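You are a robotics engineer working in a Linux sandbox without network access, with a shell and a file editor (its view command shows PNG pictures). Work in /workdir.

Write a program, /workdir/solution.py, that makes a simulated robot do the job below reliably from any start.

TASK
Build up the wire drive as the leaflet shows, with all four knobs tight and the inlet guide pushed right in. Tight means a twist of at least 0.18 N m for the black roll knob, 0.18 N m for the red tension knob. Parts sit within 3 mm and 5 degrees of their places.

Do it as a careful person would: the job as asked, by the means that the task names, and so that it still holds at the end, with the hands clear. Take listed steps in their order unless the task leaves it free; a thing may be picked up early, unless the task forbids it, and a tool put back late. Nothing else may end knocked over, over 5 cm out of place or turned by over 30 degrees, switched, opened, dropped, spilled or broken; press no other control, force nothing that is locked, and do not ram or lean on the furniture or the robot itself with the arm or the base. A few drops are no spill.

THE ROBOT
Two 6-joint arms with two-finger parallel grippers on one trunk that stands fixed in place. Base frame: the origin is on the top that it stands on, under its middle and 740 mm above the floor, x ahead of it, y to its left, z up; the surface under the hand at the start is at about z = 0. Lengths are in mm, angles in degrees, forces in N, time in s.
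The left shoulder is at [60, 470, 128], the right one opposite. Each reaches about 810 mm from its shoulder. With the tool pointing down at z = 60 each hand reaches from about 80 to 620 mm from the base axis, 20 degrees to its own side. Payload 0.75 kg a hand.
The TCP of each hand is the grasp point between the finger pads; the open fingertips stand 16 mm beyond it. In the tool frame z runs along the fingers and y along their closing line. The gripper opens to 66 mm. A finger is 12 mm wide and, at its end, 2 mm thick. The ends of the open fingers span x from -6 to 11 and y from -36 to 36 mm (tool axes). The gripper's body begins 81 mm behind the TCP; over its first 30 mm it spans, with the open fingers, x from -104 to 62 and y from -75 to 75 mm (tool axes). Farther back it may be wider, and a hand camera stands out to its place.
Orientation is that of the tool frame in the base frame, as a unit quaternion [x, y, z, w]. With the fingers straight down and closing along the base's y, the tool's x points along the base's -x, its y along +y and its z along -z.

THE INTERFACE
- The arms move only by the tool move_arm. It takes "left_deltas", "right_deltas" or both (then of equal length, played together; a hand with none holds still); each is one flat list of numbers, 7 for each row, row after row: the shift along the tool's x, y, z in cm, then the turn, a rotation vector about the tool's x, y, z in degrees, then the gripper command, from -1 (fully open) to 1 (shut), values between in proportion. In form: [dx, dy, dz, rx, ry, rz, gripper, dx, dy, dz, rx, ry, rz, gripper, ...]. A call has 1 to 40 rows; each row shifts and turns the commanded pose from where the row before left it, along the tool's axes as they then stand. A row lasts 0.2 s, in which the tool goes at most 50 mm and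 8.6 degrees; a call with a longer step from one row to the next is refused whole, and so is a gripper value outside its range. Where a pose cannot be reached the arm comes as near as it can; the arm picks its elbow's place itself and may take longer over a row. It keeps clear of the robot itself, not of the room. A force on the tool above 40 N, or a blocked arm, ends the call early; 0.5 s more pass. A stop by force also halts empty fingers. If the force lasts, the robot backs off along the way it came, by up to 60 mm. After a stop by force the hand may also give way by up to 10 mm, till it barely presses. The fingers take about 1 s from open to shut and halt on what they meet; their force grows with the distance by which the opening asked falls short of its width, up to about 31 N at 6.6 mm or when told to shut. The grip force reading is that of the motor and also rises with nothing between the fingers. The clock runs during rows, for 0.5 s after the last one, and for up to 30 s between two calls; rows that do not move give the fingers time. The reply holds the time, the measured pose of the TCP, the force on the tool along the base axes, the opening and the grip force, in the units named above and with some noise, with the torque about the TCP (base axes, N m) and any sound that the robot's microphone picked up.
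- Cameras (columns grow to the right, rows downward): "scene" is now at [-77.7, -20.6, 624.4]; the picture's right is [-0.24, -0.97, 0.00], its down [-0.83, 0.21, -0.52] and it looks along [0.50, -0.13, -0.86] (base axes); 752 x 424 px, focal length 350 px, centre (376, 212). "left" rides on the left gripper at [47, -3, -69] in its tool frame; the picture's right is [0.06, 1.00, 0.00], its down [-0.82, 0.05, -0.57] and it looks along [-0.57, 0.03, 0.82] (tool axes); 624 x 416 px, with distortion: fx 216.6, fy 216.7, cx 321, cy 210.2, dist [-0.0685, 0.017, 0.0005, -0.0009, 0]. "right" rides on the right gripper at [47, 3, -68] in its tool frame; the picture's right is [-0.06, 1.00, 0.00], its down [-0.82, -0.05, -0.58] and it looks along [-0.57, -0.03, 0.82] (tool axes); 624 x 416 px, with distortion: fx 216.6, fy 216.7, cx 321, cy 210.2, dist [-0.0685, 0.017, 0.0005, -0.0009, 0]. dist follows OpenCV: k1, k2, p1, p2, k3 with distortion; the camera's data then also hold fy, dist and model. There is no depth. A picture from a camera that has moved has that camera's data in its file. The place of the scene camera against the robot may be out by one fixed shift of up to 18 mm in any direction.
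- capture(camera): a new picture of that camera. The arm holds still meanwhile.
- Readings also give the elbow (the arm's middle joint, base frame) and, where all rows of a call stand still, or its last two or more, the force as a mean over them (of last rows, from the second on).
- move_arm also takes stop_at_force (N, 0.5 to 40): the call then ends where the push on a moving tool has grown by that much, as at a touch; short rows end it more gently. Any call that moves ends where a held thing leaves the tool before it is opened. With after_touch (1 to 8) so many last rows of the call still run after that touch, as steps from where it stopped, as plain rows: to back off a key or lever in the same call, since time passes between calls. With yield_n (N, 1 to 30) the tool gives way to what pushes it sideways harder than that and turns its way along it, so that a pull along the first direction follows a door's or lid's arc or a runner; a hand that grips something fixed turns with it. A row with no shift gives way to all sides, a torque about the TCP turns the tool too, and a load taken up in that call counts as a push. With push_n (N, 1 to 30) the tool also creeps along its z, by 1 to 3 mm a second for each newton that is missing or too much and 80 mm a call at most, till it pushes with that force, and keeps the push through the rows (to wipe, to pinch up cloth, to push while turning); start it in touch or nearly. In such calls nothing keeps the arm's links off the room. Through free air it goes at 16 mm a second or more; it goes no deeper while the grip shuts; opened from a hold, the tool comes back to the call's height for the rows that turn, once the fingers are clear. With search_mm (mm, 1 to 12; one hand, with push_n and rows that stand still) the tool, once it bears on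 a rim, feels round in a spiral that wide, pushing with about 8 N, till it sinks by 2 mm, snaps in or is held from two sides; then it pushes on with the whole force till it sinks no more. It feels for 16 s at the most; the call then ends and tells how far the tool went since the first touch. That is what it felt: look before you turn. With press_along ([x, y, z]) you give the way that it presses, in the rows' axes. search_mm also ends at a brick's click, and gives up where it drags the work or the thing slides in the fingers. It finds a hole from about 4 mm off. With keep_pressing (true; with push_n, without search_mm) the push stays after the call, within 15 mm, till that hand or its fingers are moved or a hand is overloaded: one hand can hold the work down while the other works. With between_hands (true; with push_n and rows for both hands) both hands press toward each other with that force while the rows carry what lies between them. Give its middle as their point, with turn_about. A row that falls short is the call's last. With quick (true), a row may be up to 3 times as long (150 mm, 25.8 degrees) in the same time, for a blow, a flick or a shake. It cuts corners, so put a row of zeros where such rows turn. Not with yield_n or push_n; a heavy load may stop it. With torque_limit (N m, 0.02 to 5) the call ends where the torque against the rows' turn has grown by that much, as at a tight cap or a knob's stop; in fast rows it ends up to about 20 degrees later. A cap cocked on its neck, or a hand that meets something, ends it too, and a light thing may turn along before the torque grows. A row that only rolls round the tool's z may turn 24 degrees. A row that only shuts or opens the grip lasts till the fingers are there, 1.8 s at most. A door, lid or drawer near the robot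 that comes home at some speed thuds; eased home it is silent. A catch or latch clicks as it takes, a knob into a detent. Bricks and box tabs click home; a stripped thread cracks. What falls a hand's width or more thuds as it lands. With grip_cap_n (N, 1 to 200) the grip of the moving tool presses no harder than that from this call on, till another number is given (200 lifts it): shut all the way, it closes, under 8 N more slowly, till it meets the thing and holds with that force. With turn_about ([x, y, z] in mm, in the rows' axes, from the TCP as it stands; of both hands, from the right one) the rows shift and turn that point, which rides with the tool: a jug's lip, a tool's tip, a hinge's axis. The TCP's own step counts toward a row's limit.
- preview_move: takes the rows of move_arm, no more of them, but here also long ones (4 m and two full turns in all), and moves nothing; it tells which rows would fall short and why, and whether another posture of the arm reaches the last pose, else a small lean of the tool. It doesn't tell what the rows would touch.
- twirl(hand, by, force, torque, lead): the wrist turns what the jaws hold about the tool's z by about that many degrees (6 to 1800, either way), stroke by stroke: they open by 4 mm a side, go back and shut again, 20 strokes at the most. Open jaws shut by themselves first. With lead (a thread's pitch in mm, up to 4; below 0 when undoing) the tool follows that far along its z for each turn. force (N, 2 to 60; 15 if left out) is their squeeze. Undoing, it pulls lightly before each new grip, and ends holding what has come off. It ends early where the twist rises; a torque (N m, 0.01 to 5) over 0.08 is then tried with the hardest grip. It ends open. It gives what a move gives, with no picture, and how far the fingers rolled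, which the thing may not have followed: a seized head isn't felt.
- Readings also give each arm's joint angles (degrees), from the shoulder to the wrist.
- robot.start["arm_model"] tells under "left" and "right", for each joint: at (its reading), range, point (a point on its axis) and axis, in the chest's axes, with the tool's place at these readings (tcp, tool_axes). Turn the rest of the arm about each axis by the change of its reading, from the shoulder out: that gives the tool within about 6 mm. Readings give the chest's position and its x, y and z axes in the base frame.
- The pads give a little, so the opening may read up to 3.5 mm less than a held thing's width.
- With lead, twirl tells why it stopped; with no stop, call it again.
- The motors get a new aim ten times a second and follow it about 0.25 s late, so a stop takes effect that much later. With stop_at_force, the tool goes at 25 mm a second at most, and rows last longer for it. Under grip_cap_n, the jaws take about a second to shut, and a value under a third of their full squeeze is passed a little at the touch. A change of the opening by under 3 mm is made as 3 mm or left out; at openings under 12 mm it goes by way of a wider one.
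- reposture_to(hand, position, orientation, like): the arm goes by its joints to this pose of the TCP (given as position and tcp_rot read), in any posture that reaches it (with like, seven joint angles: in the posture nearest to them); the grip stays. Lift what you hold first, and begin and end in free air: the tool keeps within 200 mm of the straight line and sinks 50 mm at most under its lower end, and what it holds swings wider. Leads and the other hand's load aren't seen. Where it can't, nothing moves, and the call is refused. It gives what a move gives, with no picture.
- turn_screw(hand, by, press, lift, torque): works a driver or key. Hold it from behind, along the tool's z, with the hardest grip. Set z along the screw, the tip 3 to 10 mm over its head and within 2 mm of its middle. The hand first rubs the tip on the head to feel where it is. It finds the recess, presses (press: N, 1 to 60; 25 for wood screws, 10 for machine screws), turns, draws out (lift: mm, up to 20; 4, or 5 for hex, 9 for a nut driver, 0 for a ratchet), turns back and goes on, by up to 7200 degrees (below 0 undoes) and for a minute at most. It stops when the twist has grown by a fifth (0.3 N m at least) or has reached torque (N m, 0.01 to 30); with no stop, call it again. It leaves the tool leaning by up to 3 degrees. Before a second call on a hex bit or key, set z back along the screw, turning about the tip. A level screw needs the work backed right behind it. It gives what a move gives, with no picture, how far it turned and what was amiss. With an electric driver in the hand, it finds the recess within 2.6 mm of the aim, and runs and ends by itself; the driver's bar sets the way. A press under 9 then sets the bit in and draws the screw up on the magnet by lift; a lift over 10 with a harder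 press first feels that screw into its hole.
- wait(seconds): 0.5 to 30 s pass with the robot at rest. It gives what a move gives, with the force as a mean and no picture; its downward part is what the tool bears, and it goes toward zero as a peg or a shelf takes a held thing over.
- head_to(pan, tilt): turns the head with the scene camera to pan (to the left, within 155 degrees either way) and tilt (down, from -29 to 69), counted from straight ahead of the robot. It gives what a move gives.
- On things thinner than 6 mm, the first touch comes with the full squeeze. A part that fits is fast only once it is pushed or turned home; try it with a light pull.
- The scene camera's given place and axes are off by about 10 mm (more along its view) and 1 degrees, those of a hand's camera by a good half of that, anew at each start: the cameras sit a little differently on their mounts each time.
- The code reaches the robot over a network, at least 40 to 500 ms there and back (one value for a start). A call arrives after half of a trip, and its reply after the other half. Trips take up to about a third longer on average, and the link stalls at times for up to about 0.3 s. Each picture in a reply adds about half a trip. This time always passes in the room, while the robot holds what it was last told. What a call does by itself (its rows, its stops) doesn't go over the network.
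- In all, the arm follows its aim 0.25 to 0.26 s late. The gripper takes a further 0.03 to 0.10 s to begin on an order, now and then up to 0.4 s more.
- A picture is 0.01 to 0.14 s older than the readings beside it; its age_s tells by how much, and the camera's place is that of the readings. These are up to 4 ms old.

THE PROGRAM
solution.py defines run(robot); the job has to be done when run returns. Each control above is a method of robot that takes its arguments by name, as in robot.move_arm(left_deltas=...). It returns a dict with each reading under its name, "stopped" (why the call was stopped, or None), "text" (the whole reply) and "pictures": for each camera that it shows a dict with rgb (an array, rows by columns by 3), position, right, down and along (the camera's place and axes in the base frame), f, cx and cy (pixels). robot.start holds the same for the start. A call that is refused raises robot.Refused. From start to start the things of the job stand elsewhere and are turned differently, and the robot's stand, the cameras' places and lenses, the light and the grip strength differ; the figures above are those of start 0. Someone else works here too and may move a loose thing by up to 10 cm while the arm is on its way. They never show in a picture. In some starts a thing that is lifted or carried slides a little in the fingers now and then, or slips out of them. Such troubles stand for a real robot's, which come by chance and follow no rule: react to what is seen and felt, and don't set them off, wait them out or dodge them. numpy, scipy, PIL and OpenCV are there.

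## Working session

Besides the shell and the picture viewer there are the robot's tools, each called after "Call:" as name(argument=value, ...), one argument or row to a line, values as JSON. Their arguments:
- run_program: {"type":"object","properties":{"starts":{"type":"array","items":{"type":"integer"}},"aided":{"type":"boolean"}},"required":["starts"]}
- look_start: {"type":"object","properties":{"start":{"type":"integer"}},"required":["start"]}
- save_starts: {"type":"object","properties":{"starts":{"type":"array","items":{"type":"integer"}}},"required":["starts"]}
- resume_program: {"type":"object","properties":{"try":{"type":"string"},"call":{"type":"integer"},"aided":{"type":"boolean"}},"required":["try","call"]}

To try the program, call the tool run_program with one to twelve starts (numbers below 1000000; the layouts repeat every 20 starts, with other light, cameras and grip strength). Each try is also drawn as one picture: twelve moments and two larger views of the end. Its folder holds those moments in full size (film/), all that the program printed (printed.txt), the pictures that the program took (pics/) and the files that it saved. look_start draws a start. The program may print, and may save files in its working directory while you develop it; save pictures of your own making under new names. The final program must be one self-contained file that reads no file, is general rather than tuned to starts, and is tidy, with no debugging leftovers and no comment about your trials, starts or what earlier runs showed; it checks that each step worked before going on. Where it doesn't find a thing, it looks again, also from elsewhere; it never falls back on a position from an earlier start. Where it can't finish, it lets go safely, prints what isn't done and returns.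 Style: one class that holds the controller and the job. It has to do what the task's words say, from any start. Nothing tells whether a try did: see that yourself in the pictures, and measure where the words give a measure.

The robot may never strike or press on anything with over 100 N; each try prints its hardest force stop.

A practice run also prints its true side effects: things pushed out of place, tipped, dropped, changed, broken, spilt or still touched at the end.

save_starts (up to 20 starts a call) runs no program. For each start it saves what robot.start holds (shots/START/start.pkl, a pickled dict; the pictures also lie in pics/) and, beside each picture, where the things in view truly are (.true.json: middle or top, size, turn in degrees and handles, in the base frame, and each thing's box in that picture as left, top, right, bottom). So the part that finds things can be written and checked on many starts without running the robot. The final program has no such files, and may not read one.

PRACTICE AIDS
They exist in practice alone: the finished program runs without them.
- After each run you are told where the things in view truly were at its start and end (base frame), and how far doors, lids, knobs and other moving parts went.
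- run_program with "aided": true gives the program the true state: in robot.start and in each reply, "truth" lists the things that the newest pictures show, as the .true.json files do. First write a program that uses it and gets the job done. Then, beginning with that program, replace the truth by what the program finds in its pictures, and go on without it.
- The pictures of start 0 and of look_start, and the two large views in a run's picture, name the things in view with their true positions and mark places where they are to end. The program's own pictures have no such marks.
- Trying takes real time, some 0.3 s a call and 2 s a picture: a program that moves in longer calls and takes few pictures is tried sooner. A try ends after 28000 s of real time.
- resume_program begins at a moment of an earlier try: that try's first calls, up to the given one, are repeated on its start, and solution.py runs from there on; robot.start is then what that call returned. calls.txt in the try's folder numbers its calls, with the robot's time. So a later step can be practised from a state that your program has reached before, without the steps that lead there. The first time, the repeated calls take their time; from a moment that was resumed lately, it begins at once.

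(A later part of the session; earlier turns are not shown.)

```bash
cd /workdir/src; cat a_geo.py b_models.py
```

```text
"""Builds up the wire drive in the order of its leaflet.

Lengths are in mm and angles in degrees. A pose is a 4 x 4 matrix.
"""
import cv2
import numpy as np
from scipy.spatial.transform import Rotation

# ---------------------------------------------------------------- poses


def twist(d):
    """The pose of a shift (first three numbers) and a rotation vector (last three)."""
    pose = np.eye(4)
    pose[:3, :3] = cv2.Rodrigues(np.radians(np.asarray(d[3:], float)))[0]
    pose[:3, 3] = d[:3]
    return pose


def untwist(pose):
    return np.r_[pose[:3, 3], Rotation.from_matrix(pose[:3, :3]).as_rotvec(degrees=True)]


def shift(x=0.0, y=0.0, z=0.0):
    pose = np.eye(4)
    pose[:3, 3] = x, y, z
    return pose


def turn(axis, angle):
    i, j = {'x': (1, 2), 'y': (2, 0), 'z': (0, 1)}[axis]
    pose = np.eye(4)
    pose[i, i] = pose[j, j] = np.cos(np.radians(angle))
    pose[j, i] = np.sin(np.radians(angle))
    pose[i, j] = -pose[j, i]
    return pose


def inv(pose):
    return np.linalg.inv(pose)


def apply(pose, points):
    return np.asarray(points, float) @ pose[:3, :3].T + pose[:3, 3]


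def unit(v):
    return v / (np.linalg.norm(v, axis=-1, keepdims=True) + 1e-12)


def wrap(angle, period=360):
    return (angle + period / 2) % period - period / 2


def yaw_of(pose):
    return np.degrees(np.arctan2(pose[1, 0] - pose[0, 1], pose[0, 0] + pose[1, 1]))


def tilt_of(pose):
    return np.degrees(np.arccos(np.clip(pose[2, 2], -1, 1)))


def spread(*deviations):
    return np.diag(np.square(np.array(deviations, float)))


def spread_at(covariance, pose):
    """The same doubt, told in a frame that has that pose in the first."""
    slopes = np.transpose([untwist(inv(pose) @ twist(d) @ pose) / 0.01 for d in np.eye(6) * 0.01])
    return slopes @ covariance @ slopes.T


def levelled(pose):
    return shift(*pose[:3, 3]) @ turn('z', yaw_of(pose))


def apart(a, b):
    return np.linalg.norm(a[:3, 3] - b[:3, 3])


def askew(a, b):
    return np.degrees(np.arccos(np.clip(((a[:3, :3] * b[:3, :3]).sum() - 1) / 2, -1, 1)))


# ---------------------------------------------------------------- the arms

SIDE = {'left': -1, 'right': 1}
UPPER_ARM, FOREARM, HAND_LENGTH, ELBOW_BEND = 305.9, 300.0, 199.7, 11.31
JOINT_LOW = np.array([-175, -104, 2, -175, -105, -175.0])
JOINT_HIGH = np.array([79, 70, 152, 175, 126, 175.0])  # Beyond these the arm meets its own base.
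DOWN = turn('y', 180)
OTHER = {'left': 'right', 'right': 'left'}
CAMERA_MOUNT = {'left': twist([47.3, -2.9, -67.8, -28.075, -26.413, 83.595]),
                'right': twist([46.95, 2.5, -68.2, -26.872, -28.505, 90.184])}


def shoulder(hand):
    return np.array([60, -470 * SIDE[hand], 128.0])


def forward(hand, q):
    """The tool's pose at the joint angles q."""
    s = SIDE[hand]
    return (shift(*shoulder(hand)) @ turn('z', s * q[0]) @ turn('y', q[1] + ELBOW_BEND)
            @ shift(z=UPPER_ARM) @ turn('y', q[2] - 90 - ELBOW_BEND) @ shift(FOREARM)
            @ turn('x', s * q[3]) @ turn('y', q[4]) @ turn('x', s * q[5])
            @ shift(HAND_LENGTH) @ turn('y', 90))


def joints(hand, pose):
    """The joint angles, elbow up, for a pose of the tool; None if it is too far away."""
    s = SIDE[hand]
    wrist = pose[:3, 3] - pose[:3, 2] * HAND_LENGTH - shoulder(hand)
    d = np.linalg.norm(wrist)
    if not 60 < d < UPPER_ARM + FOREARM - 0.2:
        return None
    waist = np.degrees(np.arctan2(wrist[1], wrist[0]))
    lift = np.degrees(np.arccos((UPPER_ARM ** 2 + d * d - FOREARM ** 2) / (2 * UPPER_ARM * d)))
    inner = np.degrees(np.arccos((UPPER_ARM ** 2 + FOREARM ** 2 - d * d) / (2 * UPPER_ARM * FOREARM)))
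    q1 = 90 - np.degrees(np.arcsin(wrist[2] / d)) - lift - ELBOW_BEND
    q2 = 180 - inner + ELBOW_BEND
    m = (turn('z', waist) @ turn('y', q1 + q2 - 90)).T @ pose @ turn('y', -90)
    q3, q4, q5 = np.degrees([np.arctan2(m[1, 0], -m[2, 0]), np.arccos(np.clip(m[0, 0], -1, 1)),
                             np.arctan2(m[0, 1], m[0, 2])])
    return np.array([s * waist, q1, q2, s * q3, q4, s * q5])


def motor_aim(hand, q, lag):
    """The commanded pose at which the joints rest at q; lag (-1 to 1) is their place within friction."""
    reach = np.hypot(*(forward(hand, q)[:2, 3] - shoulder(hand)[:2]))
    friction = np.array([0.1, 0.15 + 0.0013 * reach, 0.38, 0.2, 0.25, 0.18])
    sag = np.array([0, friction[1] + 0.2, 0.45, 0, 0, 0])
    return forward(hand, q - sag - lag * friction)


# ---------------------------------------------------------------- shapes
#
# A shape is a list of convex solids. Each solid carries marks: points on its edges, by which it is
# found in a picture. A mark is a row of: point (3), direction (3), the normals of the two faces
# that meet there (3 + 3), the edge's rounding, and its weight as an outline and as a crease.


def marks_along(a, b, n1, n2, rounding=0.0, weights=(1, 0.5), step=2.5, trim=1.5):
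    a, b = np.array(a, float), np.array(b, float)
    length = np.linalg.norm(b - a) - 2 * trim
    count = max(1, int(length / step))
    points = a + np.outer(trim + length * (np.arange(count) + 0.5) / count, unit(b - a))
    return np.c_[points, np.tile(np.r_[unit(b - a), n1, n2, rounding, weights], (count, 1))]


def marks_around(radius, z, face, side, rounding=0.0, weights=(1, 0.5), centre=(0, 0)):
    """Marks on a circle where a face (+1 up, -1 down) meets a wall (side 1) or just ends (side 0)."""
    count = max(12, int(radius * 3.5))
    angle = np.arange(count) * 2 * np.pi / count
    out = np.c_[np.cos(angle), np.sin(angle), 0 * angle]
    up = np.tile([0, 0, face], (count, 1))
    points = out * (radius - rounding) + [*centre, z - face * rounding]
    return np.c_[points, np.cross([0, 0, 1], out), up, out if side else up,
                 np.tile([rounding, *weights], (count, 1))]


def prism(outline, z0, z1, colour, at=np.eye(4), rounding=0.0, weights=(1, 0.5), holes=(), step=2.5):
    """An upright prism on an anticlockwise outline, with holes (x, y, radius) in its top."""
    outline = np.array(outline, float)
    along = unit(np.roll(outline, -1, 0) - outline)
    normals = np.c_[along[:, 1], -along[:, 0], 0 * along[:, 0]]
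    before = np.roll(normals, 1, 0)
    corners = np.c_[outline, 0 * along[:, 0]]
    core = corners - rounding * (normals + before) / (1 + (normals * before).sum(1))[:, None]
    low, high = core + [0, 0, z0 + rounding], core + [0, 0, z1 - rounding]
    marks = [marks_around(r, z1, 1, 0, weights=(0, 1), centre=(x, y)) for x, y, r in holes]
    for i, normal in enumerate(normals):
        j = (i + 1) % len(normals)
        marks += [marks_along(low[i], high[i], before[i], normal, rounding, weights, step),
                  marks_along(high[i], high[j], [0, 0, 1], normal, rounding, weights, step),
                  marks_along(low[i], low[j], [0, 0, -1], normal, rounding, weights, step)]
    rim = np.linspace(corners, np.roll(corners, -1, 0), 4, endpoint=False).reshape(-1, 3)
    return dict(at=at, colour=colour, marks=np.vstack(marks), z=(z0, z1), corners=corners, rim=rim, holes=holes,
                normals=normals, offsets=(normals * corners).sum(1), slack=0.3 + 0.35 * rounding,
                size=np.hypot(np.hypot(*outline.T).max(), max(-z0, z1)))


def box(x, y, z, colour, **options):
    return prism([(x[0], y[0]), (x[1], y[0]), (x[1], y[1]), (x[0], y[1])], *z, colour, **options)


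def rod(radius, z0, z1, colour, at=np.eye(4), show='side top foot', rounding=0.0, holes=(), weight=1.0):
    """An upright cylinder; show names the edges that are sharp enough to be looked for."""
    marks = [np.zeros((0, 15))] + [marks_around(r, z1, 1, 0, weights=(0, 1)) for r in holes]
    if 'top' in show:
        marks.append(marks_around(radius, z1, 1, 1, rounding, (weight, weight / 2)))
    if 'foot' in show:
        marks.append(marks_around(radius, z0, -1, 1, rounding, (weight, 0)))
    rim = np.array([turn('z', angle)[:3, 0] * radius for angle in range(0, 360, 30)])
    return dict(at=at, colour=colour, marks=np.vstack(marks), z=(z0, z1), radius=radius, rim=rim,
                holes=[(0, 0, r) for r in holes], side=weight * ('side' in show), slack=0.3 + 0.35 * rounding,
                size=np.hypot(radius, max(-z0, z1)))


def placed(shape, pose):
    return [dict(solid, at=pose @ solid['at']) for solid in shape]


def hull(shape):
    """Points on the upper and lower rims of the shape's solids."""
    return np.vstack([apply(solid['at'], solid['rim'] + [0, 0, z]) for solid in shape for z in solid['z']])


def solid_edges(solid, eye):
    """Points, directions, outward normals (zero on creases) and weights of the edges facing the eye."""
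    eye = apply(inv(solid['at']), eye)
    m = solid['marks']
    a, b = (((eye - m[:, :3]) * m[:, i:i + 3]).sum(1, keepdims=True) for i in (6, 9))
    crease = (a > 0) & (b > 0)
    normals = unit(np.where(crease, m[:, 6:9] + m[:, 9:12], abs(b) * m[:, 6:9] + abs(a) * m[:, 9:12]))
    weights = np.where(crease, m[:, 14:], m[:, 13:14] * ((a > 0) | (b > 0)))
    rows = [np.c_[m[:, :3] + m[:, 12:13] * normals, m[:, 3:6], normals * ~crease, weights]]
    if solid.get('side') and np.hypot(*eye[:2]) > 1.2 * solid['radius']:
        z = np.arange(solid['z'][0] + 1.5, solid['z'][1] - 1, 2)
        for sign in (-1, 1):
            angle = np.arctan2(eye[1], eye[0]) + sign * np.arccos(solid['radius'] / np.hypot(*eye[:2]))
            out = np.array([np.cos(angle), np.sin(angle), 0])
            rows.append(np.c_[out * solid['radius'] + np.outer(z, [0, 0, 1]),
                              np.tile(np.r_[0, 0, 1, out, solid['side']], (len(z), 1))])
    rows = np.vstack(rows)
    rows = rows[rows[:, 9] > 0]
    axes = solid['at'][:3, :3].T
    return np.c_[apply(solid['at'], rows[:, :3]), rows[:, 3:6] @ axes, rows[:, 6:9] @ axes, rows[:, 9]]


def ray_entry(solid, eye, points, grow=0.0):
    """Where the rays from the eye (0) to the points (1) enter the solid; inf where they miss it."""
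    back = inv(solid['at'])
    eye = apply(back, eye)
    rays = apply(back, points) - eye + 1e-9
    ends = (np.array(solid['z']) + [-grow, grow] - eye[2]) / rays[:, 2:]
    enter, leave = ends.min(1), ends.max(1)
    if 'radius' in solid:
        a, b = (rays[:, :2] ** 2).sum(1), rays[:, :2] @ eye[:2]
        root = np.sqrt(np.maximum(b * b - a * (eye[:2] @ eye[:2] - (solid['radius'] + grow) ** 2), 0))
        enter, leave = np.maximum(enter, (-b - root) / a), np.minimum(leave, (-b + root) / a)
    else:
        rate = rays @ solid['normals'].T
        cuts = (solid['offsets'] + grow - solid['normals'] @ eye) / rate
        enter = np.maximum(enter, np.where(rate < 0, cuts, -np.inf).max(1))
        leave = np.minimum(leave, np.where(rate > 0, cuts, np.inf).min(1))
    return np.where((enter < leave) & (leave > 0), enter, np.inf)


def gap_to(shape, points):
    """The distance of each point from the shape, below zero inside it."""
    gaps = np.full(len(points), np.inf)
    for solid in shape:
        p = apply(inv(solid['at']), points)
        if 'radius' in solid:
            across = np.hypot(p[:, 0], p[:, 1]) - solid['radius']
        else:
            across = (p @ solid['normals'].T - solid['offsets']).max(1)
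        along = np.maximum(solid['z'][0] - p[:, 2], p[:, 2] - solid['z'][1])
        outside = np.hypot(np.maximum(across, 0), np.maximum(along, 0))
        gaps = np.minimum(gaps, outside + np.minimum(np.maximum(across, along), 0))
    return gaps


# ---------------------------------------------------------------- the drive and its parts
#
# The drive's frame lies on the table under the two dowels, x toward the motor and y along the wire.
# A part's frame lies in the plane on which it stands, turned as it is to sit on the drive.

ALONG_X, ALONG_Y = turn('y', 90), turn('x', -90)
PLATE = box((-65, 70), (-100, 100), (40, 50), 'grey', rounding=2.7, weights=(1, 0), step=3)
BLOCKS = [box((-13, 13), (-11, 11), (47, 81), 'grey', at=shift(0, y), rounding=0.8, step=3) for y in (87, -87)]
DRIVE = [PLATE, *BLOCKS,
         rod(5, 97, 98, 'grey', shift(z=69) @ ALONG_Y, show='', holes=[4.3]),
         rod(21, 50, 63, 'grey', shift(-35), show=''),
         rod(3.9, -125, -69, 'brass', shift(z=69) @ ALONG_Y, show='side'),
         box((-60, 65), (-92, 92), (0, 41), 'blue', weights=(0, 0)),
         box((-12, 12), (-114, 114), (0, 7), 'black', weights=(0, 0)),
         rod(23, 60, 131, 'black', shift(0, -20, 24) @ ALONG_X, show='')]
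for sign in (1, -1):
    DRIVE += [rod(8.9, 50, 52, 'grey', shift(-20.5, 40 * sign), show='top', weight=0.6),
              rod(4.9, 52, 74, 'grey', shift(-20.5, 40 * sign), show='side'),
              rod(4, 74, 84, 'grey', shift(-20.5, 40 * sign), show='side'),
              rod(2.4, 50, 60.5, 'grey', shift(0, 9 * sign), show='side foot'),
              rod(3.9, 50, 73.5, 'grey', shift(44, 17 * sign), show='side foot'),
              rod(3.9, 50, 81, 'grey', shift(44, 63 * sign), show='side foot')]
LEAFLET = [box((0, 4), (-215, 215), (0, 330), 'white', at=turn('y', 35))]

LYING = shift(z=8) @ turn('x', 90)
HEXAGON = [(9.15 * np.cos(a), 9.15 * np.sin(a)) for a in np.arange(6) * np.pi / 3]
SHAPES = {
    'centre guide': [box((-7.9, 7.9), (-16.9, 16.9), (0, 33.9), 'white', rounding=0.7, step=2),
                     box((-7.9, 7.9), (-16.9, 16.9), (13.6, 14.4), 'white', weights=(0.6, 0.6))],
    'gear': [rod(21.1, 0, 10.9, 'steel', weight=0.3), rod(10.85, 10.9, 22, 'steel', holes=[5.1]),
             rod(9.87, 22, 23, 'steel', show='top', holes=[6.1])],
    'feed roll': [rod(19.9, 0, 13.7, 'blue', rounding=0.3, holes=[11.45])],
    'black knob': [rod(14.4, 4.9, 16.9, 'black', weight=0.4), rod(13.7, 16.9, 17.9, 'black', show='top', weight=0.5),
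                   rod(12.25, 17.9, 20, 'black', show='top'), rod(9, 0, 4.9, 'black', show='')],
    'pressure arm': [box((-11.9, 11.9), (-33.9, 33.9), (0, 22), 'light', rounding=0.4,
                         holes=[(0, 23, 4.2), (0, -23, 4.2)]),
                     rod(14.9, 12.5, 25.7, 'black', shift(-27.3), show='side top', rounding=0.5),
                     rod(5, 25.7, 27.5, 'light', shift(-27.3), show='top'),
                     box((-37.6, -11.9), (-11.8, 11.8), (0, 12.5), 'light', weights=(0.4, 0))],
    'red knob': [rod(13, 5.3, 23.85, 'red', weight=0.4), rod(12.55, 23.85, 26.05, 'red', show='top', weight=0.5),
                 rod(11.1, 26.05, 28, 'red', show='top'), rod(9, 0, 5.3, 'red', show='')],
    'inlet guide': [prism(HEXAGON, -18, 0, 'brass', LYING, rounding=0.1, step=1.5),
                    rod(3.8, 0, 23, 'brass', LYING, show='side'), rod(2.1, 23, 28.8, 'brass', LYING, show='top')],
}
PERIOD = dict.fromkeys(SHAPES, 0) | {'centre guide': 180, 'pressure arm': 360, 'inlet guide': 360}
ROLLED_INLET = placed(SHAPES['inlet guide'], LYING @ turn('z', 30) @ inv(LYING))
# The share of a part's edges that a picture shows when nothing is amiss.
CLEARNESS = {'centre guide': 0.9, 'gear': 0.6, 'feed roll': 0.87, 'black knob': 0.62, 'pressure arm': 0.85,
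             'red knob': 0.75, 'inlet guide': 0.8}

# The fingers' edges in the tool frame, for the finger on the +y side of a shut gripper.
FINGER_EDGES = [((5, 0, 16.56), (0, 0, 16.44), (0, -1, 1)),
                ((-3.81, 0.57, 10), (-18.32, 4.62, -30), (-1, -1, 0)),
                ((9.34, 3.84, 12), (14.1, 14.43, -12), (1, 0.3, 0))]
FINGER_OUTLINE = [(8.4, 0, 16.6), (8.4, 1.9, 16.6), (14.1, 14.4, -12), (14.1, 40, -12), (14.1, 90, -12),
                  (-30, 70, -60), (-31, 8.1, -65), (-18.3, 4.6, -30), (-1.5, 0, 16.5)]


# Sections of a finger: z, from x, to x, thickness.
FINGER_SECTIONS = [(-70, -25, 25, 27), (-45, -28, 28, 27), (-25, -16.5, 18, 20), (-12, -12, 14, 14.4),
                   (0, -7.4, 11.7, 9.1), (8, -4.6, 10, 5.6), (16.5, -1.5, 8.4, 2)]
FINGERTIPS = shift(3.4, 0, 16.5)
# Ways in which a part may have slid between the fingers.
SLIDES = [shift(x, 0, z) @ FINGERTIPS @ turn('y', pitch) @ inv(FINGERTIPS)
          for x in (0, -4, 4) for z in (0, -4, 4) for pitch in range(-35, 36, 7) if abs(pitch) < 15 or z == 0]


def hand_points(opening):
    """Points on the hand's surface in the tool frame, and the room that each should be given."""
    sections = np.array(FINGER_SECTIONS)
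    points = []
    for z in (16.5, 12, 8, 4, 0, -6, -12, -18, -25, -35, -45, -58, -70):
        x0, x1, thick = (np.interp(z, sections[:, 0], column) for column in sections.T[1:])
        points += [(x, side * (opening / 2 + y), z) for x in np.linspace(x0, x1, 3)
                   for y in (0.1 * (16.5 - z), thick) for side in (1, -1)]
    points += [(x, y, -81) for x in range(-36, 63, 14) for y in range(-75, 76, 15)]
    points += [(x, y, -81) for x in range(-104, -40, 17) for y in range(-30, 31, 15)]
    points += [(-104, y, -125) for y in (-30, 0, 30)]
    points += [(x, y, z) for x, z in ((42, -58), (55, -59), (68, -60), (68, -85)) for y in (-15, 0, 15)]
    points = np.array(points, float)
    return points, np.interp(points[:, 2], (-80, 16.5), (8, 0))


def grip_at(x, y, z, heading, pitch, tips=FINGERTIPS):
    """A part's pose in the tool frame, held with the fingertips at that point of it."""
    lifted = shift(x, y, z + 5 * abs(np.sin(np.radians(pitch))))
    return inv(lifted @ turn('z', heading) @ turn('y', pitch) @ DOWN @ inv(tips))


def grips(x, y, z, headings, width, cost=0.0, fits=True, skews=(0,)):
    return [dict(pose=grip_at(x, y, z, heading, pitch), width=width, cost=cost + (pitch / 20) ** 2,
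                 fits=fits and -30 < pitch < 20, skews=skews)
            for heading in headings for pitch in (0, -12, -24, -33, -41, 15, 28, 40)]


def knob_grips(z, width):
    """A knob is screwed on only when it is held on the axis of the wrist."""
    on_axis = dict(pose=grip_at(0, 0, z, 0, 0, shift(z=16.5)), width=width, cost=0, fits=True, skews=(0,))
    return [on_axis] + grips(0, 0, z - 1, [0], width, fits=False)


def clear_of_hand(kind, grip):
    return gap_to(placed(SHAPES[kind], grip['pose']), hand_points(grip['width'] + 13)[0]).min() > 1.5


# The ways to hold each part: its pose in the tool frame, its width there, a cost, whether it can be fitted so,
# the angles by which the hand may come askew, because the fingers turn a flat-sided part as they shut,
# and the step in which the grip can be spun round the part.
SKEWS = (0, -15, 15)
GRIPS = {'centre guide': grips(0, 0, 17, [90], 15.8, skews=SKEWS) + grips(0, 0, 17, [0], 33.8, 0.5, skews=SKEWS),
         'gear': grips(0, 0, 12.5, [0], 21.6),
         'feed roll': grips(0, 0, 2.5, [0], 39.8),
         'black knob': knob_grips(8, 28.8),
         'pressure arm': (grips(0, 28, 5, [90, 270], 23.8, skews=SKEWS) + grips(0, -28, 5, [90, 270], 23.8, skews=SKEWS)
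                          + grips(-27.3, 0, 14, [0, 180], 29.8, 2, fits=False)),
         'red knob': knob_grips(9, 26),
         'inlet guide': (grips(0, 11.5, 2.5, [90, 270], 18.3, skews=SKEWS)
                         + grips(0, -5.4, 2.5, [0, 180], 46.8, 3, fits=False))}
GRIPS = {kind: [dict(grip, spin=PERIOD[kind] or 15) for grip in ways if clear_of_hand(kind, grip)]
         for kind, ways in GRIPS.items()}

# How a part may lie after a fall: the point and width at which it is then gripped, what it shows from below,
# the heading of the axis about which it has toppled, and the leans at which it comes to rest.
WASHER = rod(9.1, -2, 0.1, 'brass', DOWN, holes=[4.3], show='top')
ARM_UNDERSIDE = [rod(4.3, -1, 0, 'light', shift(0, y) @ DOWN, show='', holes=[4.2]) for y in (23, -23)]
FALLS = [('centre guide', (0, 0, 17), 33.8, [], 0, (90, 180)),
         ('centre guide', (0, 0, 17), 15.8, [], 90, (90,)),
         ('gear', (0, 0, 5.5), 42.2, [rod(18, -1, 0, 'steel', DOWN, show='', holes=[5.1])], 0, (25, 90, 133, 180)),
         ('feed roll', (0, 0, 6.9), 39.8, [rod(19, -1, 0, 'blue', DOWN, show='', holes=[11.45])], 0, (25, 90)),
         ('black knob', (0, 0, 11), 28.8, [WASHER], 0, (42, 90, 140, 180)),
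         ('pressure arm', (-27.3, 0, 18), 29.8, ARM_UNDERSIDE, 0, (90, 171)),
         ('red knob', (0, 0, 14.5), 26, [WASHER], 0, (90, 139, 180))]
UPRIGHT = {kind: kind for kind in SHAPES}
RIGHTING = 78  # How far a hand can tip a part between taking it off the table and setting it down.


def add_fallen(kind, waist, width, underside, axis, lean):
    """Makes a kind of its own of a way in which a part may lie, with grips to move it and to tip it back."""
    name, angle = '%s leaning by %d about %d' % (kind, lean, axis), min(lean, RIGHTING)
    shape = placed(SHAPES[kind] + underside, turn('y', lean) @ turn('z', axis) @ inv(shift(*waist)))
    before, after = (-hull(placed(shape, turn('y', -tipped)))[:, 2].min() for tipped in (0, angle))
    UPRIGHT[name], SHAPES[name], CLEARNESS[name] = kind, placed(shape, shift(z=before)), CLEARNESS[kind]
    PERIOD[name], GRIPS[name] = PERIOD[kind] if lean == 180 else 360, []
    tipping = [(0, 0.42 * angle), (0, 0.51 * angle), (180, -0.49 * angle), (180, -0.58 * angle)]
    for heading, pitch in tipping + [(0, -36), (0, -8), (180, -8), (180, 28)]:
        pose = shift(3.4, 0, 11.5) @ inv(shift(z=max(before, 9.5)) @ turn('z', heading) @ turn('y', pitch) @ DOWN)
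        grip = dict(pose=pose, width=width, cost=0, fits=False, skews=(0, -10, 10), spin=PERIOD[name] or 15)
        if (heading, pitch) in tipping:
            grip['tipped'] = dict(grip, pose=pose @ shift(z=before) @ turn('y', angle) @ shift(z=-after), spin=15)
        GRIPS[name] += [grip] * int(clear_of_hand(name, grip))


for *fall, leans in FALLS:
    for lean in leans:
        add_fallen(*fall, lean)

# The leaflet's steps: the part, its seat on the drive, the way out of the seat, and how far out the part comes free.
UP, LEFT = np.array([0, 0, 1.0]), np.array([0, 1.0, 0])
LIFT = 35 * UP
STEPS = [dict(kind=kind, seat=seat, out=out, depth=depth) for kind, seat, out, depth in [
    ('centre guide', shift(z=50), UP, 10.5),
    *[('gear', shift(-20.5, y, 52), UP, 32) for y in (40, -40)],
    *[('feed roll', shift(-20.5, y, 63), UP, 12) for y in (40, -40)],
    *[('black knob', shift(-20.5, y, 75), UP, 9) for y in (40, -40)],
    *[('pressure arm', shift(44, y, 50), UP, 31) for y in (40, -40)],
    *[('red knob', shift(44, y, 72), UP, 9) for y in (63, -63)],
    ('inlet guide', shift(0, 98, 61), LEFT, 29)]]


def shape_of(part):
    return placed(SHAPES[part['kind']], part['pose'])


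def middle_of(part):
    return hull(shape_of(part)).mean(0, keepdims=True)


def in_workspace(part):
    """Whether a part lies within the arms' reach, and not where the robot's own feet stand."""
    place = middle_of(part)[0, :2]
    return np.hypot(*place) > 60 and 115 < min(np.hypot(*(place - shoulder(hand)[:2])) for hand in SIDE) < 700


def overlap(a, b):
    """Whether two sightings of parts claim the same piece of the table."""
    def reaches_into(part, other):
        inner = [(corners + corners.mean(0)) / 2 for corners in (hull([solid]) for solid in shape_of(part))]
        return gap_to(shape_of(other), middle_of(part))[0] < 4 or gap_to(shape_of(other), np.vstack(inner)).min() < 0
    return apart(a['pose'], b['pose']) < 90 and (reaches_into(a, b) or reaches_into(b, a))
```

```bash
cd /workdir/src; cat c_vision.py; cat dev.py
```

```text
# ---------------------------------------------------------------- pictures


def project(view, points):
    """Pixels of points given in the camera's frame."""
    depth = np.maximum(points[..., 2], 1)
    x, y = np.clip(points[..., 0] / depth, -2.2, 2.2), np.clip(points[..., 1] / depth, -2.2, 2.2)
    k1, k2, p1, p2, _ = view.get('dist', np.zeros(5))
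    r = x * x + y * y
    bulge = 1 + k1 * r + k2 * r * r
    u = x * bulge + 2 * p1 * x * y + p2 * (r + 2 * x * x)
    v = y * bulge + p1 * (r + 2 * y * y) + 2 * p2 * x * y
    return np.stack([view['f'] * u + view['cx'], view.get('fy', view['f']) * v + view['cy']], -1)


def lookup(image, pixels, outside=0):
    """The image's values at the nearest pixels."""
    u, v = np.round(pixels[..., 0]).astype(int), np.round(pixels[..., 1]).astype(int)
    inside = (u >= 3) & (u < image.shape[1] - 3) & (v >= 3) & (v < image.shape[0] - 3)
    values = image[v * inside, u * inside]
    values[~inside] = outside
    return values


def finger_mask(view, mount, width):
    """True where the fingers may fill the picture of their hand's camera."""
    mask = np.zeros(view['rgb'].shape[:2], np.uint8)
    corners = np.array(FINGER_OUTLINE) + [0, width / 2, 0]
    outline = np.linspace(corners, np.roll(corners, -1, 0), 6, axis=1).reshape(-1, 3)
    for sign in (1, -1):
        pixels = project(view, apply(inv(mount), outline * [1, sign, 1]))
        cv2.fillPoly(mask, [np.round(pixels).astype(np.int32)], 1)
    return cv2.dilate(mask, cv2.getStructuringElement(cv2.MORPH_ELLIPSE, (7, 7))) > 0


def finger_edges(width):
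    rows = [marks_along(a, b, out, out, step=1.5, trim=0) for a, b, out in FINGER_EDGES]
    rows = np.vstack(rows)[:, :10]
    rows[:, 1] += width / 2
    rows[:, 9] = 1
    return np.vstack([rows, rows * [1, -1, 1, 1, -1, 1, 1, -1, 1, 1]])


def edge_channels(rgb):
    image = cv2.GaussianBlur(rgb.astype(np.float32), (0, 0), 0.6)
    r, g, b = image.transpose(2, 0, 1)
    return np.dstack([image.mean(2), 1.5 * (r - b), 1.5 * (g - (r + b) / 2)])


def visible_edges(view, shape, pose, screens=()):
    """The shape's edges that the view can show; pose takes the shape to the camera's frame."""
    eye = inv(pose)[:3, 3]
    rows = np.vstack([solid_edges(solid, eye) for solid in shape])
    points = apply(pose, rows[:, :3])
    rows = rows[(points[:, 2] > 20) & lookup(view['free'], project(view, points))]
    for solid in shape:
        rows = rows[ray_entry(solid, eye, rows[:, :3], -solid['slack']) >= 1]
    for solid in screens:
        rows = rows[ray_entry(solid, eye, rows[:, :3], 1.5) >= 1]
    return rows


def find_edges(image, pixels, normals, reach, falling):
    """Offsets along the normals to the best edge within reach, and its strength (0 for none)."""
    steps = np.arange(-reach - 1.5, reach + 1.6, 0.5)
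    profile = 0
    for aside in (-1, 0, 1):
        start = pixels + aside * normals[:, ::-1] * [-1, 1]
        grid = (start[:, None] + normals[:, None] * steps[:, None]).astype(np.float32)
        samples = cv2.remap(image, grid, None, cv2.INTER_CUBIC, borderMode=cv2.BORDER_REPLICATE)
        profile = profile + samples.reshape(len(pixels), len(steps), -1) / 3
    slope = (profile[:, :-3] - profile[:, 3:]) / 1.5
    slope = np.maximum(slope[..., 0], 0) if falling else np.linalg.norm(slope, axis=2)
    places = steps[2:-3] + 0.25
    left, middle, right = slope[:, :-2], slope[:, 1:-1], slope[:, 2:]
    peak = (middle > left) & (middle >= right) & (middle > 4)
    score = peak * middle ** 0.7 * np.exp(-0.5 * (places / (0.6 * reach)) ** 2)
    best = np.arange(len(pixels)), score.argmax(1)
    fine = 0.25 * (left - right)[best] / np.minimum((left - 2 * middle + right)[best], -1e-6)
    return (places[best[1]] + fine) * peak[best], middle[best] * peak[best]


def fit_edges(view, edges_at, prior, covariance, coarse=(), fine=(4, 2.5, 2, 2), likeness=None, start=None):
    """Moves a shape from its prior pose (camera frame) till its edges lie on those of the picture.

    The coarse passes look for the outline only, where the likeness image falls. Returns the pose, its
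    covariance and the share of the edges that the picture bears out.
    """
    pose = prior if start is None else start
    stiffness = np.linalg.inv(covariance)
    information, share = stiffness, 0.0
    for number, reach in enumerate((*coarse, *fine)):
        rough = number < len(coarse)
        rows = edges_at(pose)
        if rough:
            rows = rows[rows[:, 6:9].any(1)]
        if len(rows) < 8:
            return prior, covariance, 0.0
        points = rows[:, :3]
        pixels = project(view, apply(pose, points))
        along = unit(project(view, apply(pose, points + 0.1 * rows[:, 3:6])) - pixels)
        normals = along[:, ::-1] * [-1, 1]
        outward = project(view, apply(pose, points + 0.1 * rows[:, 6:9])) - pixels
        normals[(normals * outward).sum(1) < 0] *= -1
        offsets, strength = find_edges(likeness if rough else view['edges'], pixels, normals, reach, rough)
        found = pixels + normals * offsets[:, None]
        for step in range(5):
            errors = [((project(view, apply(pose @ twist(d), points)) - found) * normals).sum(1)
                      for d in np.eye(7, 6, -1) * 0.01]
            error, slopes = errors[0], (np.array(errors[1:]) - errors[0]).T / 0.01
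            scale = max(0.6, 0.5 * reach / (step + 1))
            weights = rows[:, 9] * np.minimum(strength / 12, 1) / (1.5 * scale * (1 + (error / scale) ** 2)) ** 2
            information = slopes.T @ (slopes * weights[:, None]) + stiffness
            pull = slopes.T @ (weights * error) + stiffness @ untwist(inv(prior) @ pose)
            pose = pose @ twist(-np.linalg.solve(information, pull))
        share = np.average((strength > 0) & (abs(error) < 0.8), weights=rows[:, 9])
    return pose, np.linalg.inv(information), share


# Warmth, greenness and lightness of each material against the table's wood: the means, then the spreads.
# Walls look warmer and darker than tops, because the table lights them.
MATERIALS = {'wood': (0, 0, -0.1, 0.1, 0.035, 0.5), 'white': (-0.47, -0.04, 0.52, 0.14, 0.06, 0.2),
             'light': (-0.5, -0.03, 0.12, 0.14, 0.06, 0.3), 'steel': (-0.48, -0.04, -0.12, 0.15, 0.06, 0.42),
             'black': (-0.42, -0.04, -1.05, 0.17, 0.06, 0.28), 'blue': (-1.4, -0.1, -0.45, 0.29, 0.08, 0.45),
             'red': (0.78, -0.55, -0.5, 0.3, 0.13, 0.4), 'brass': (0.2, 0.14, -0.3, 0.17, 0.055, 0.45)}
MATERIALS.update({name + ' wall': np.add(values, (0.16, 0.02, -0.3, 0.02, 0, 0.04))
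                  for name, values in MATERIALS.items() if name != 'wood'})


def tones(rgb):
    r, g, b = np.log(cv2.GaussianBlur(rgb.astype(np.float32), (0, 0), 0.7) + 6).transpose(2, 0, 1)
    return np.dstack([r - b, g - (r + b) / 2, (r + g + b) / 3])


def level_grid(step, height=0):
    """Points of a level plane over the table, in rows along y."""
    return np.mgrid[-60:760:step, -570:570:step, height:height + 1].transpose(1, 2, 3, 0)[:, :, 0]


def seen_at(view, image, points):
    return lookup(image, project(view, apply(inv(view['pose']), points)))


def wood_tone(view):
    """The colour of the table in this picture."""
    points = level_grid(6)[25:90, 40:-40]
    seen = seen_at(view, tones(view['rgb']), points)[seen_at(view, view['free'], points)]
    return np.median(seen[abs(seen[:, 0] - np.percentile(seen[:, 0], 75)) < 0.15], axis=0)


def likenesses(rgb, wood):
    """For each material, an image (0 to 1) of how much more each pixel is like it than like the wood."""
    tone = (tones(rgb) - wood).astype(np.float32)
    odds = {name: np.exp(-0.5 * np.square((tone - np.float32(m[:3])) / np.float32(m[3:])).sum(2))
            for name, m in MATERIALS.items()}
    return {name: odd / (odd + (name != 'wood') * odds['wood'] + 0.05) for name, odd in odds.items()}


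def find_patch(view, material, height, inner, outer):
    """The pose of a level rectangle of that material with wood round it, and how well it matches."""
    grid = level_grid(2, height)
    votes = seen_at(view, (view['like'][material] - view['like']['wood']) * view['free'], grid)
    votes = cv2.copyMakeBorder(votes, *[120] * 4, cv2.BORDER_CONSTANT)
    best = np.eye(4), 0.0
    for yaw in range(-30, 31, 2):
        pattern = np.zeros((241, 241), np.float32)
        for (x0, x1, y), value in ((outer, -1), (inner, 1)):
            corners = apply(turn('z', yaw), [(x0, -y, 0), (x1, -y, 0), (x1, y, 0), (x0, y, 0)])
            cv2.fillPoly(pattern, [np.round(120 + corners[:, 1::-1] / 2).astype(np.int32)], value)
        _, score, _, (j, i) = cv2.minMaxLoc(cv2.matchTemplate(votes, pattern, cv2.TM_CCORR) / abs(pattern).sum())
        if score > best[1]:
            best = shift(*grid[i, j, :2]) @ turn('z', yaw), score
    return best


def find_drive(view):
    return find_patch(view, 'steel', 50, (-65, 70, 100), (-85, 90, 120))


def find_leaflet(view):
    return find_patch(view, 'white wall', 0, (0, 30, 215), (-25, 20, 235))


def covered(view, shape):
    """True where the shape lies in the picture, with a little to spare."""
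    rows, columns = view['free'].shape
    pixels = np.mgrid[1.5:columns:4, 1.5:rows:4].T
    matrix = np.array([[view['f'], 0, view['cx']], [0, view.get('fy', view['f']), view['cy']], [0, 0, 1]])
    rays = cv2.undistortPoints(pixels.reshape(-1, 1, 2), matrix, np.array(view.get('dist', np.zeros(5)), float))
    points = apply(view['pose'], np.c_[rays[:, 0], np.ones(len(rays))] * 1000)
    hit = np.any([ray_entry(solid, view['pose'][:3, 3], points, 3) < 1 for solid in shape], axis=0)
    return cv2.resize(np.float32(hit).reshape(pixels.shape[:2]), (columns, rows)) > 0.3


def template(shape, eye):
    """Points on the shape as the eye sees it, by material; those listed as wood lie just round it."""
    corners = hull(shape)
    centre = (corners.min(0) + corners.max(0)) / 2
    size = np.linalg.norm(corners - centre, axis=1).max() + 8
    aims = centre + np.mgrid[-1:1:30j, -1:1:30j].reshape(2, -1).T @ np.linalg.svd([centre - eye])[2][1:] * size
    depths = np.array([[ray_entry(solid, eye, aims, grow) for solid in shape] for grow in (0, 1.5, 6)])
    inner, near, outer = depths.min(1)
    points = eye + (aims - eye) * np.minimum(np.where(np.isinf(inner), outer, inner), 9)[:, None]
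    groups = [('wood', np.isfinite(outer) & np.isinf(near))]
    for solid, depth in zip(shape, depths[0]):
        hit = np.isfinite(depth) & (depth == inner)
        for x, y, radius in solid['holes']:
            hit &= np.hypot(*(apply(inv(solid['at']), points)[:, :2] - (x, y)).T) > radius + 1
        top = gap_to([solid], points + 3 * UP) > 1.5
        groups += [(solid['colour'], hit & top), (solid['colour'] + ' wall', hit & ~top)]
    return [(material, points[chosen]) for material, chosen in groups if chosen.any()]


def match(view, shape, moves):
    """How well (0 to 1) the colours bear out the shape after each of those shifts."""
    back = inv(view['pose'])
    found, seen, counts = np.zeros((3, 2, len(moves)))
    for material, points in template(shape, view['pose'][:3, 3]):
        pixels = project(view, apply(back, points + moves[:, None]))
        clear, ring = lookup(view['clear'], pixels), int(material == 'wood')
        found[ring] += (lookup(view['like'][material], pixels) * clear).sum(1)
        seen[ring] += clear.sum(1)
        counts[ring] += len(points)
    return np.prod((found + 0.6 * (counts - seen)) / np.maximum(counts, 1), axis=0) * (seen[0] > 0.45 * counts[0])


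def best_match(view, kind, pose, reach, turns):
    """The pose near the given one, shifted along the table and turned, that best matches the colours."""
    score = 0.0
    for size, angles in ((reach, turns), (4.5, (0, -10, 10)), (1.5, (0, -4, 4))):
        moves = np.mgrid[-1:1:7j, -1:1:7j, 0:1].reshape(3, -1).T * size
        centre = shift(*hull(placed(SHAPES[kind], pose)).mean(0))
        poses = [centre @ turn('z', angle) @ inv(centre) @ pose for angle in angles[:len(turns)]]
        scores = np.array([match(view, placed(SHAPES[kind], p), moves) for p in poses])
        i, j = np.unravel_index(scores.argmax(), scores.shape)
        pose, score = shift(*moves[j]) @ poses[i], scores[i, j]
        if score < 0.25:
            break
    return pose, score


def find_parts(view, kinds, least):
    """The kind, pose and score (above the least) of each part of those kinds on the table in this picture."""
    found, eye = [], view['pose'][:3, 3]
    for kind in kinds:
        corners = hull(SHAPES[kind])
        centre = corners.mean(0)
        grid = level_grid(3, centre[2])
        like = sum(view['like'][colour] for colour in {solid['colour'] for solid in SHAPES[kind]})
        like = seen_at(view, np.minimum(like, 1) * view['clear'], grid)
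        size = np.sqrt(np.prod(np.ptp(corners, axis=0)[:2])) / 3
        blobs = cv2.GaussianBlur(like, (0, 0), 0.3 * size) - cv2.GaussianBlur(like, (0, 0), 0.9 * size)
        peaks = (blobs == cv2.dilate(blobs, np.ones((9, 9)))) & (blobs > 0.18)
        for x, y, _ in grid[peaks & (np.linalg.norm(grid - eye, axis=2) < 2.5 * eye[2])]:
            for first in range(0, PERIOD[kind] or 1, 180):
                turns = range(first, min(first + 180, PERIOD[kind]), 20) or [0]
                found.append((kind, *best_match(view, kind, shift(x - centre[0], y - centre[1]), 12, turns)))
    return [part for part in found if part[2] > least]




import pickle, time, base64, zlib
np.set_printoptions(precision=2, suppress=True, linewidth=200, legacy='1.25')
class Spy:
    def __init__(s, r, log): s.r, s.log, s.start, s.Refused, s.truth, s.n, s.last = r, log, r.start, r.Refused, None, 0, 0
    def __getattr__(s, name):
        def call(**kw):
            s.n += 1; s.made = getattr(s, 'made', 0) if 'made' in s.__dict__ else 0; s.made += 1
            if s.made > 1250: raise KeyError('budget')
            rep = getattr(s.r, name)(**kw)
            if name == 'preview_move':
                s.log.append(dict(kind=name, args=kw, n=s.n, text=rep if isinstance(rep, str) else rep.get('text')))
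                return rep
            if rep.get('truth'): s.truth = rep['truth']
            if name != 'capture':
                s.last = s.n
                s.log.append(dict(kind=name, args=kw, n=s.n, r={k: v for k, v in rep.items() if k != 'pictures'}))
                odd = [k + ': ' + str(v) for k, v in rep.items() if 'joints allow' not in k and not k.startswith(('left_', 'right_', 'chest', 'head', 'time_s', 'text', 'pictures', 'truth', 'stops so far')) and v is not None]
                odd = [o.replace('; the commanded pose is now the measured one', '').replace('stopped: stopped in ', '').replace('it sank and bears again, or is held from two sides', 'SANK').replace(' tool went since the first touch', '') for o in odd if not o.startswith('stopped in row')]
                if odd: print('    [c%d t=%.0f]' % (s.n, rep['time_s']), *odd)
            return rep
        return call
SKIP = ('robot', 'now', 'log')
class Dev(WireDriveBuilder):
    tag = None
    def __init__(s, robot):
        s.log = []; super().__init__(Spy(robot, s.log))
    def look(s, camera):
        v = super().look(camera)
        s.npic = getattr(s, 'npic', -1) + 1
        e = {k: x for k, x in v.items() if k not in ('edges', 'free', 'like', 'clear', 'rgb')}
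        e['png'] = cv2.imencode('.webp', v['rgb'], [cv2.IMWRITE_WEBP_QUALITY, 97])[1].tobytes()
        s.log.append(dict(kind='pic', h=camera, tag=s.tag, no=s.npic, view=e, state=s.state.copy(), truth=s.robot.truth, wood=s.wood[camera], held=pickle.loads(pickle.dumps(s.held)),
                          r={k: x for k, x in s.now.items() if k not in ('pictures', 'text', 'arm_model')}, tool=s.tool(camera) if camera in SIDE else None, mount=s.mount(camera) if camera in SIDE else None))
        s.lastpic = len(s.log) - 1
        return v
    def see_fingers(s, hand):
        r = super().see_fingers(hand); r < 0.8 and print('fingers', hand, '%.2f' % r, s.arm_errors(hand)[6:]); return r
    def see_drive(s, hand, view, screens):
        pose = super().see_drive(hand, view, screens); s.log[s.lastpic].update(drive=pose, cam=view['pose']); return pose
    def note(s, *w): print('  #%d' % getattr(s, 'npic', -1), *w)
    def snap(s, label):
        s.log.append(dict(kind='snap', label=label, call=s.robot.last, r={k: x for k, x in s.now.items() if k not in ('pictures', 'text', 'arm_model')}, data=zlib.compress(pickle.dumps({k: v for k, v in s.__dict__.items() if k not in SKIP}))))
    def restore(s, text, call):
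        s.__dict__.update(pickle.loads(zlib.decompress(base64.b64decode(text)))); s.robot.n = s.robot.last = call; s.steps = STEPS[12 - len(s.steps):]
    def install(s, step):
        s.snap(12 - len(s.steps)); return super().install(step)
    def save(s):
        pickle.dump(s.log, open('log.pkl', 'wb')); print('END' + ' ' * 3000)
    def things(s, name):
        t = s.robot.truth; t = t['things'] if isinstance(t, dict) else t
        return [x for x in t if name in x['name']]
def run(robot):
    b = Dev(robot)
    try: experiment(b)
    except Exception:
        import traceback; print(traceback.format_exc())
    b.save()
```

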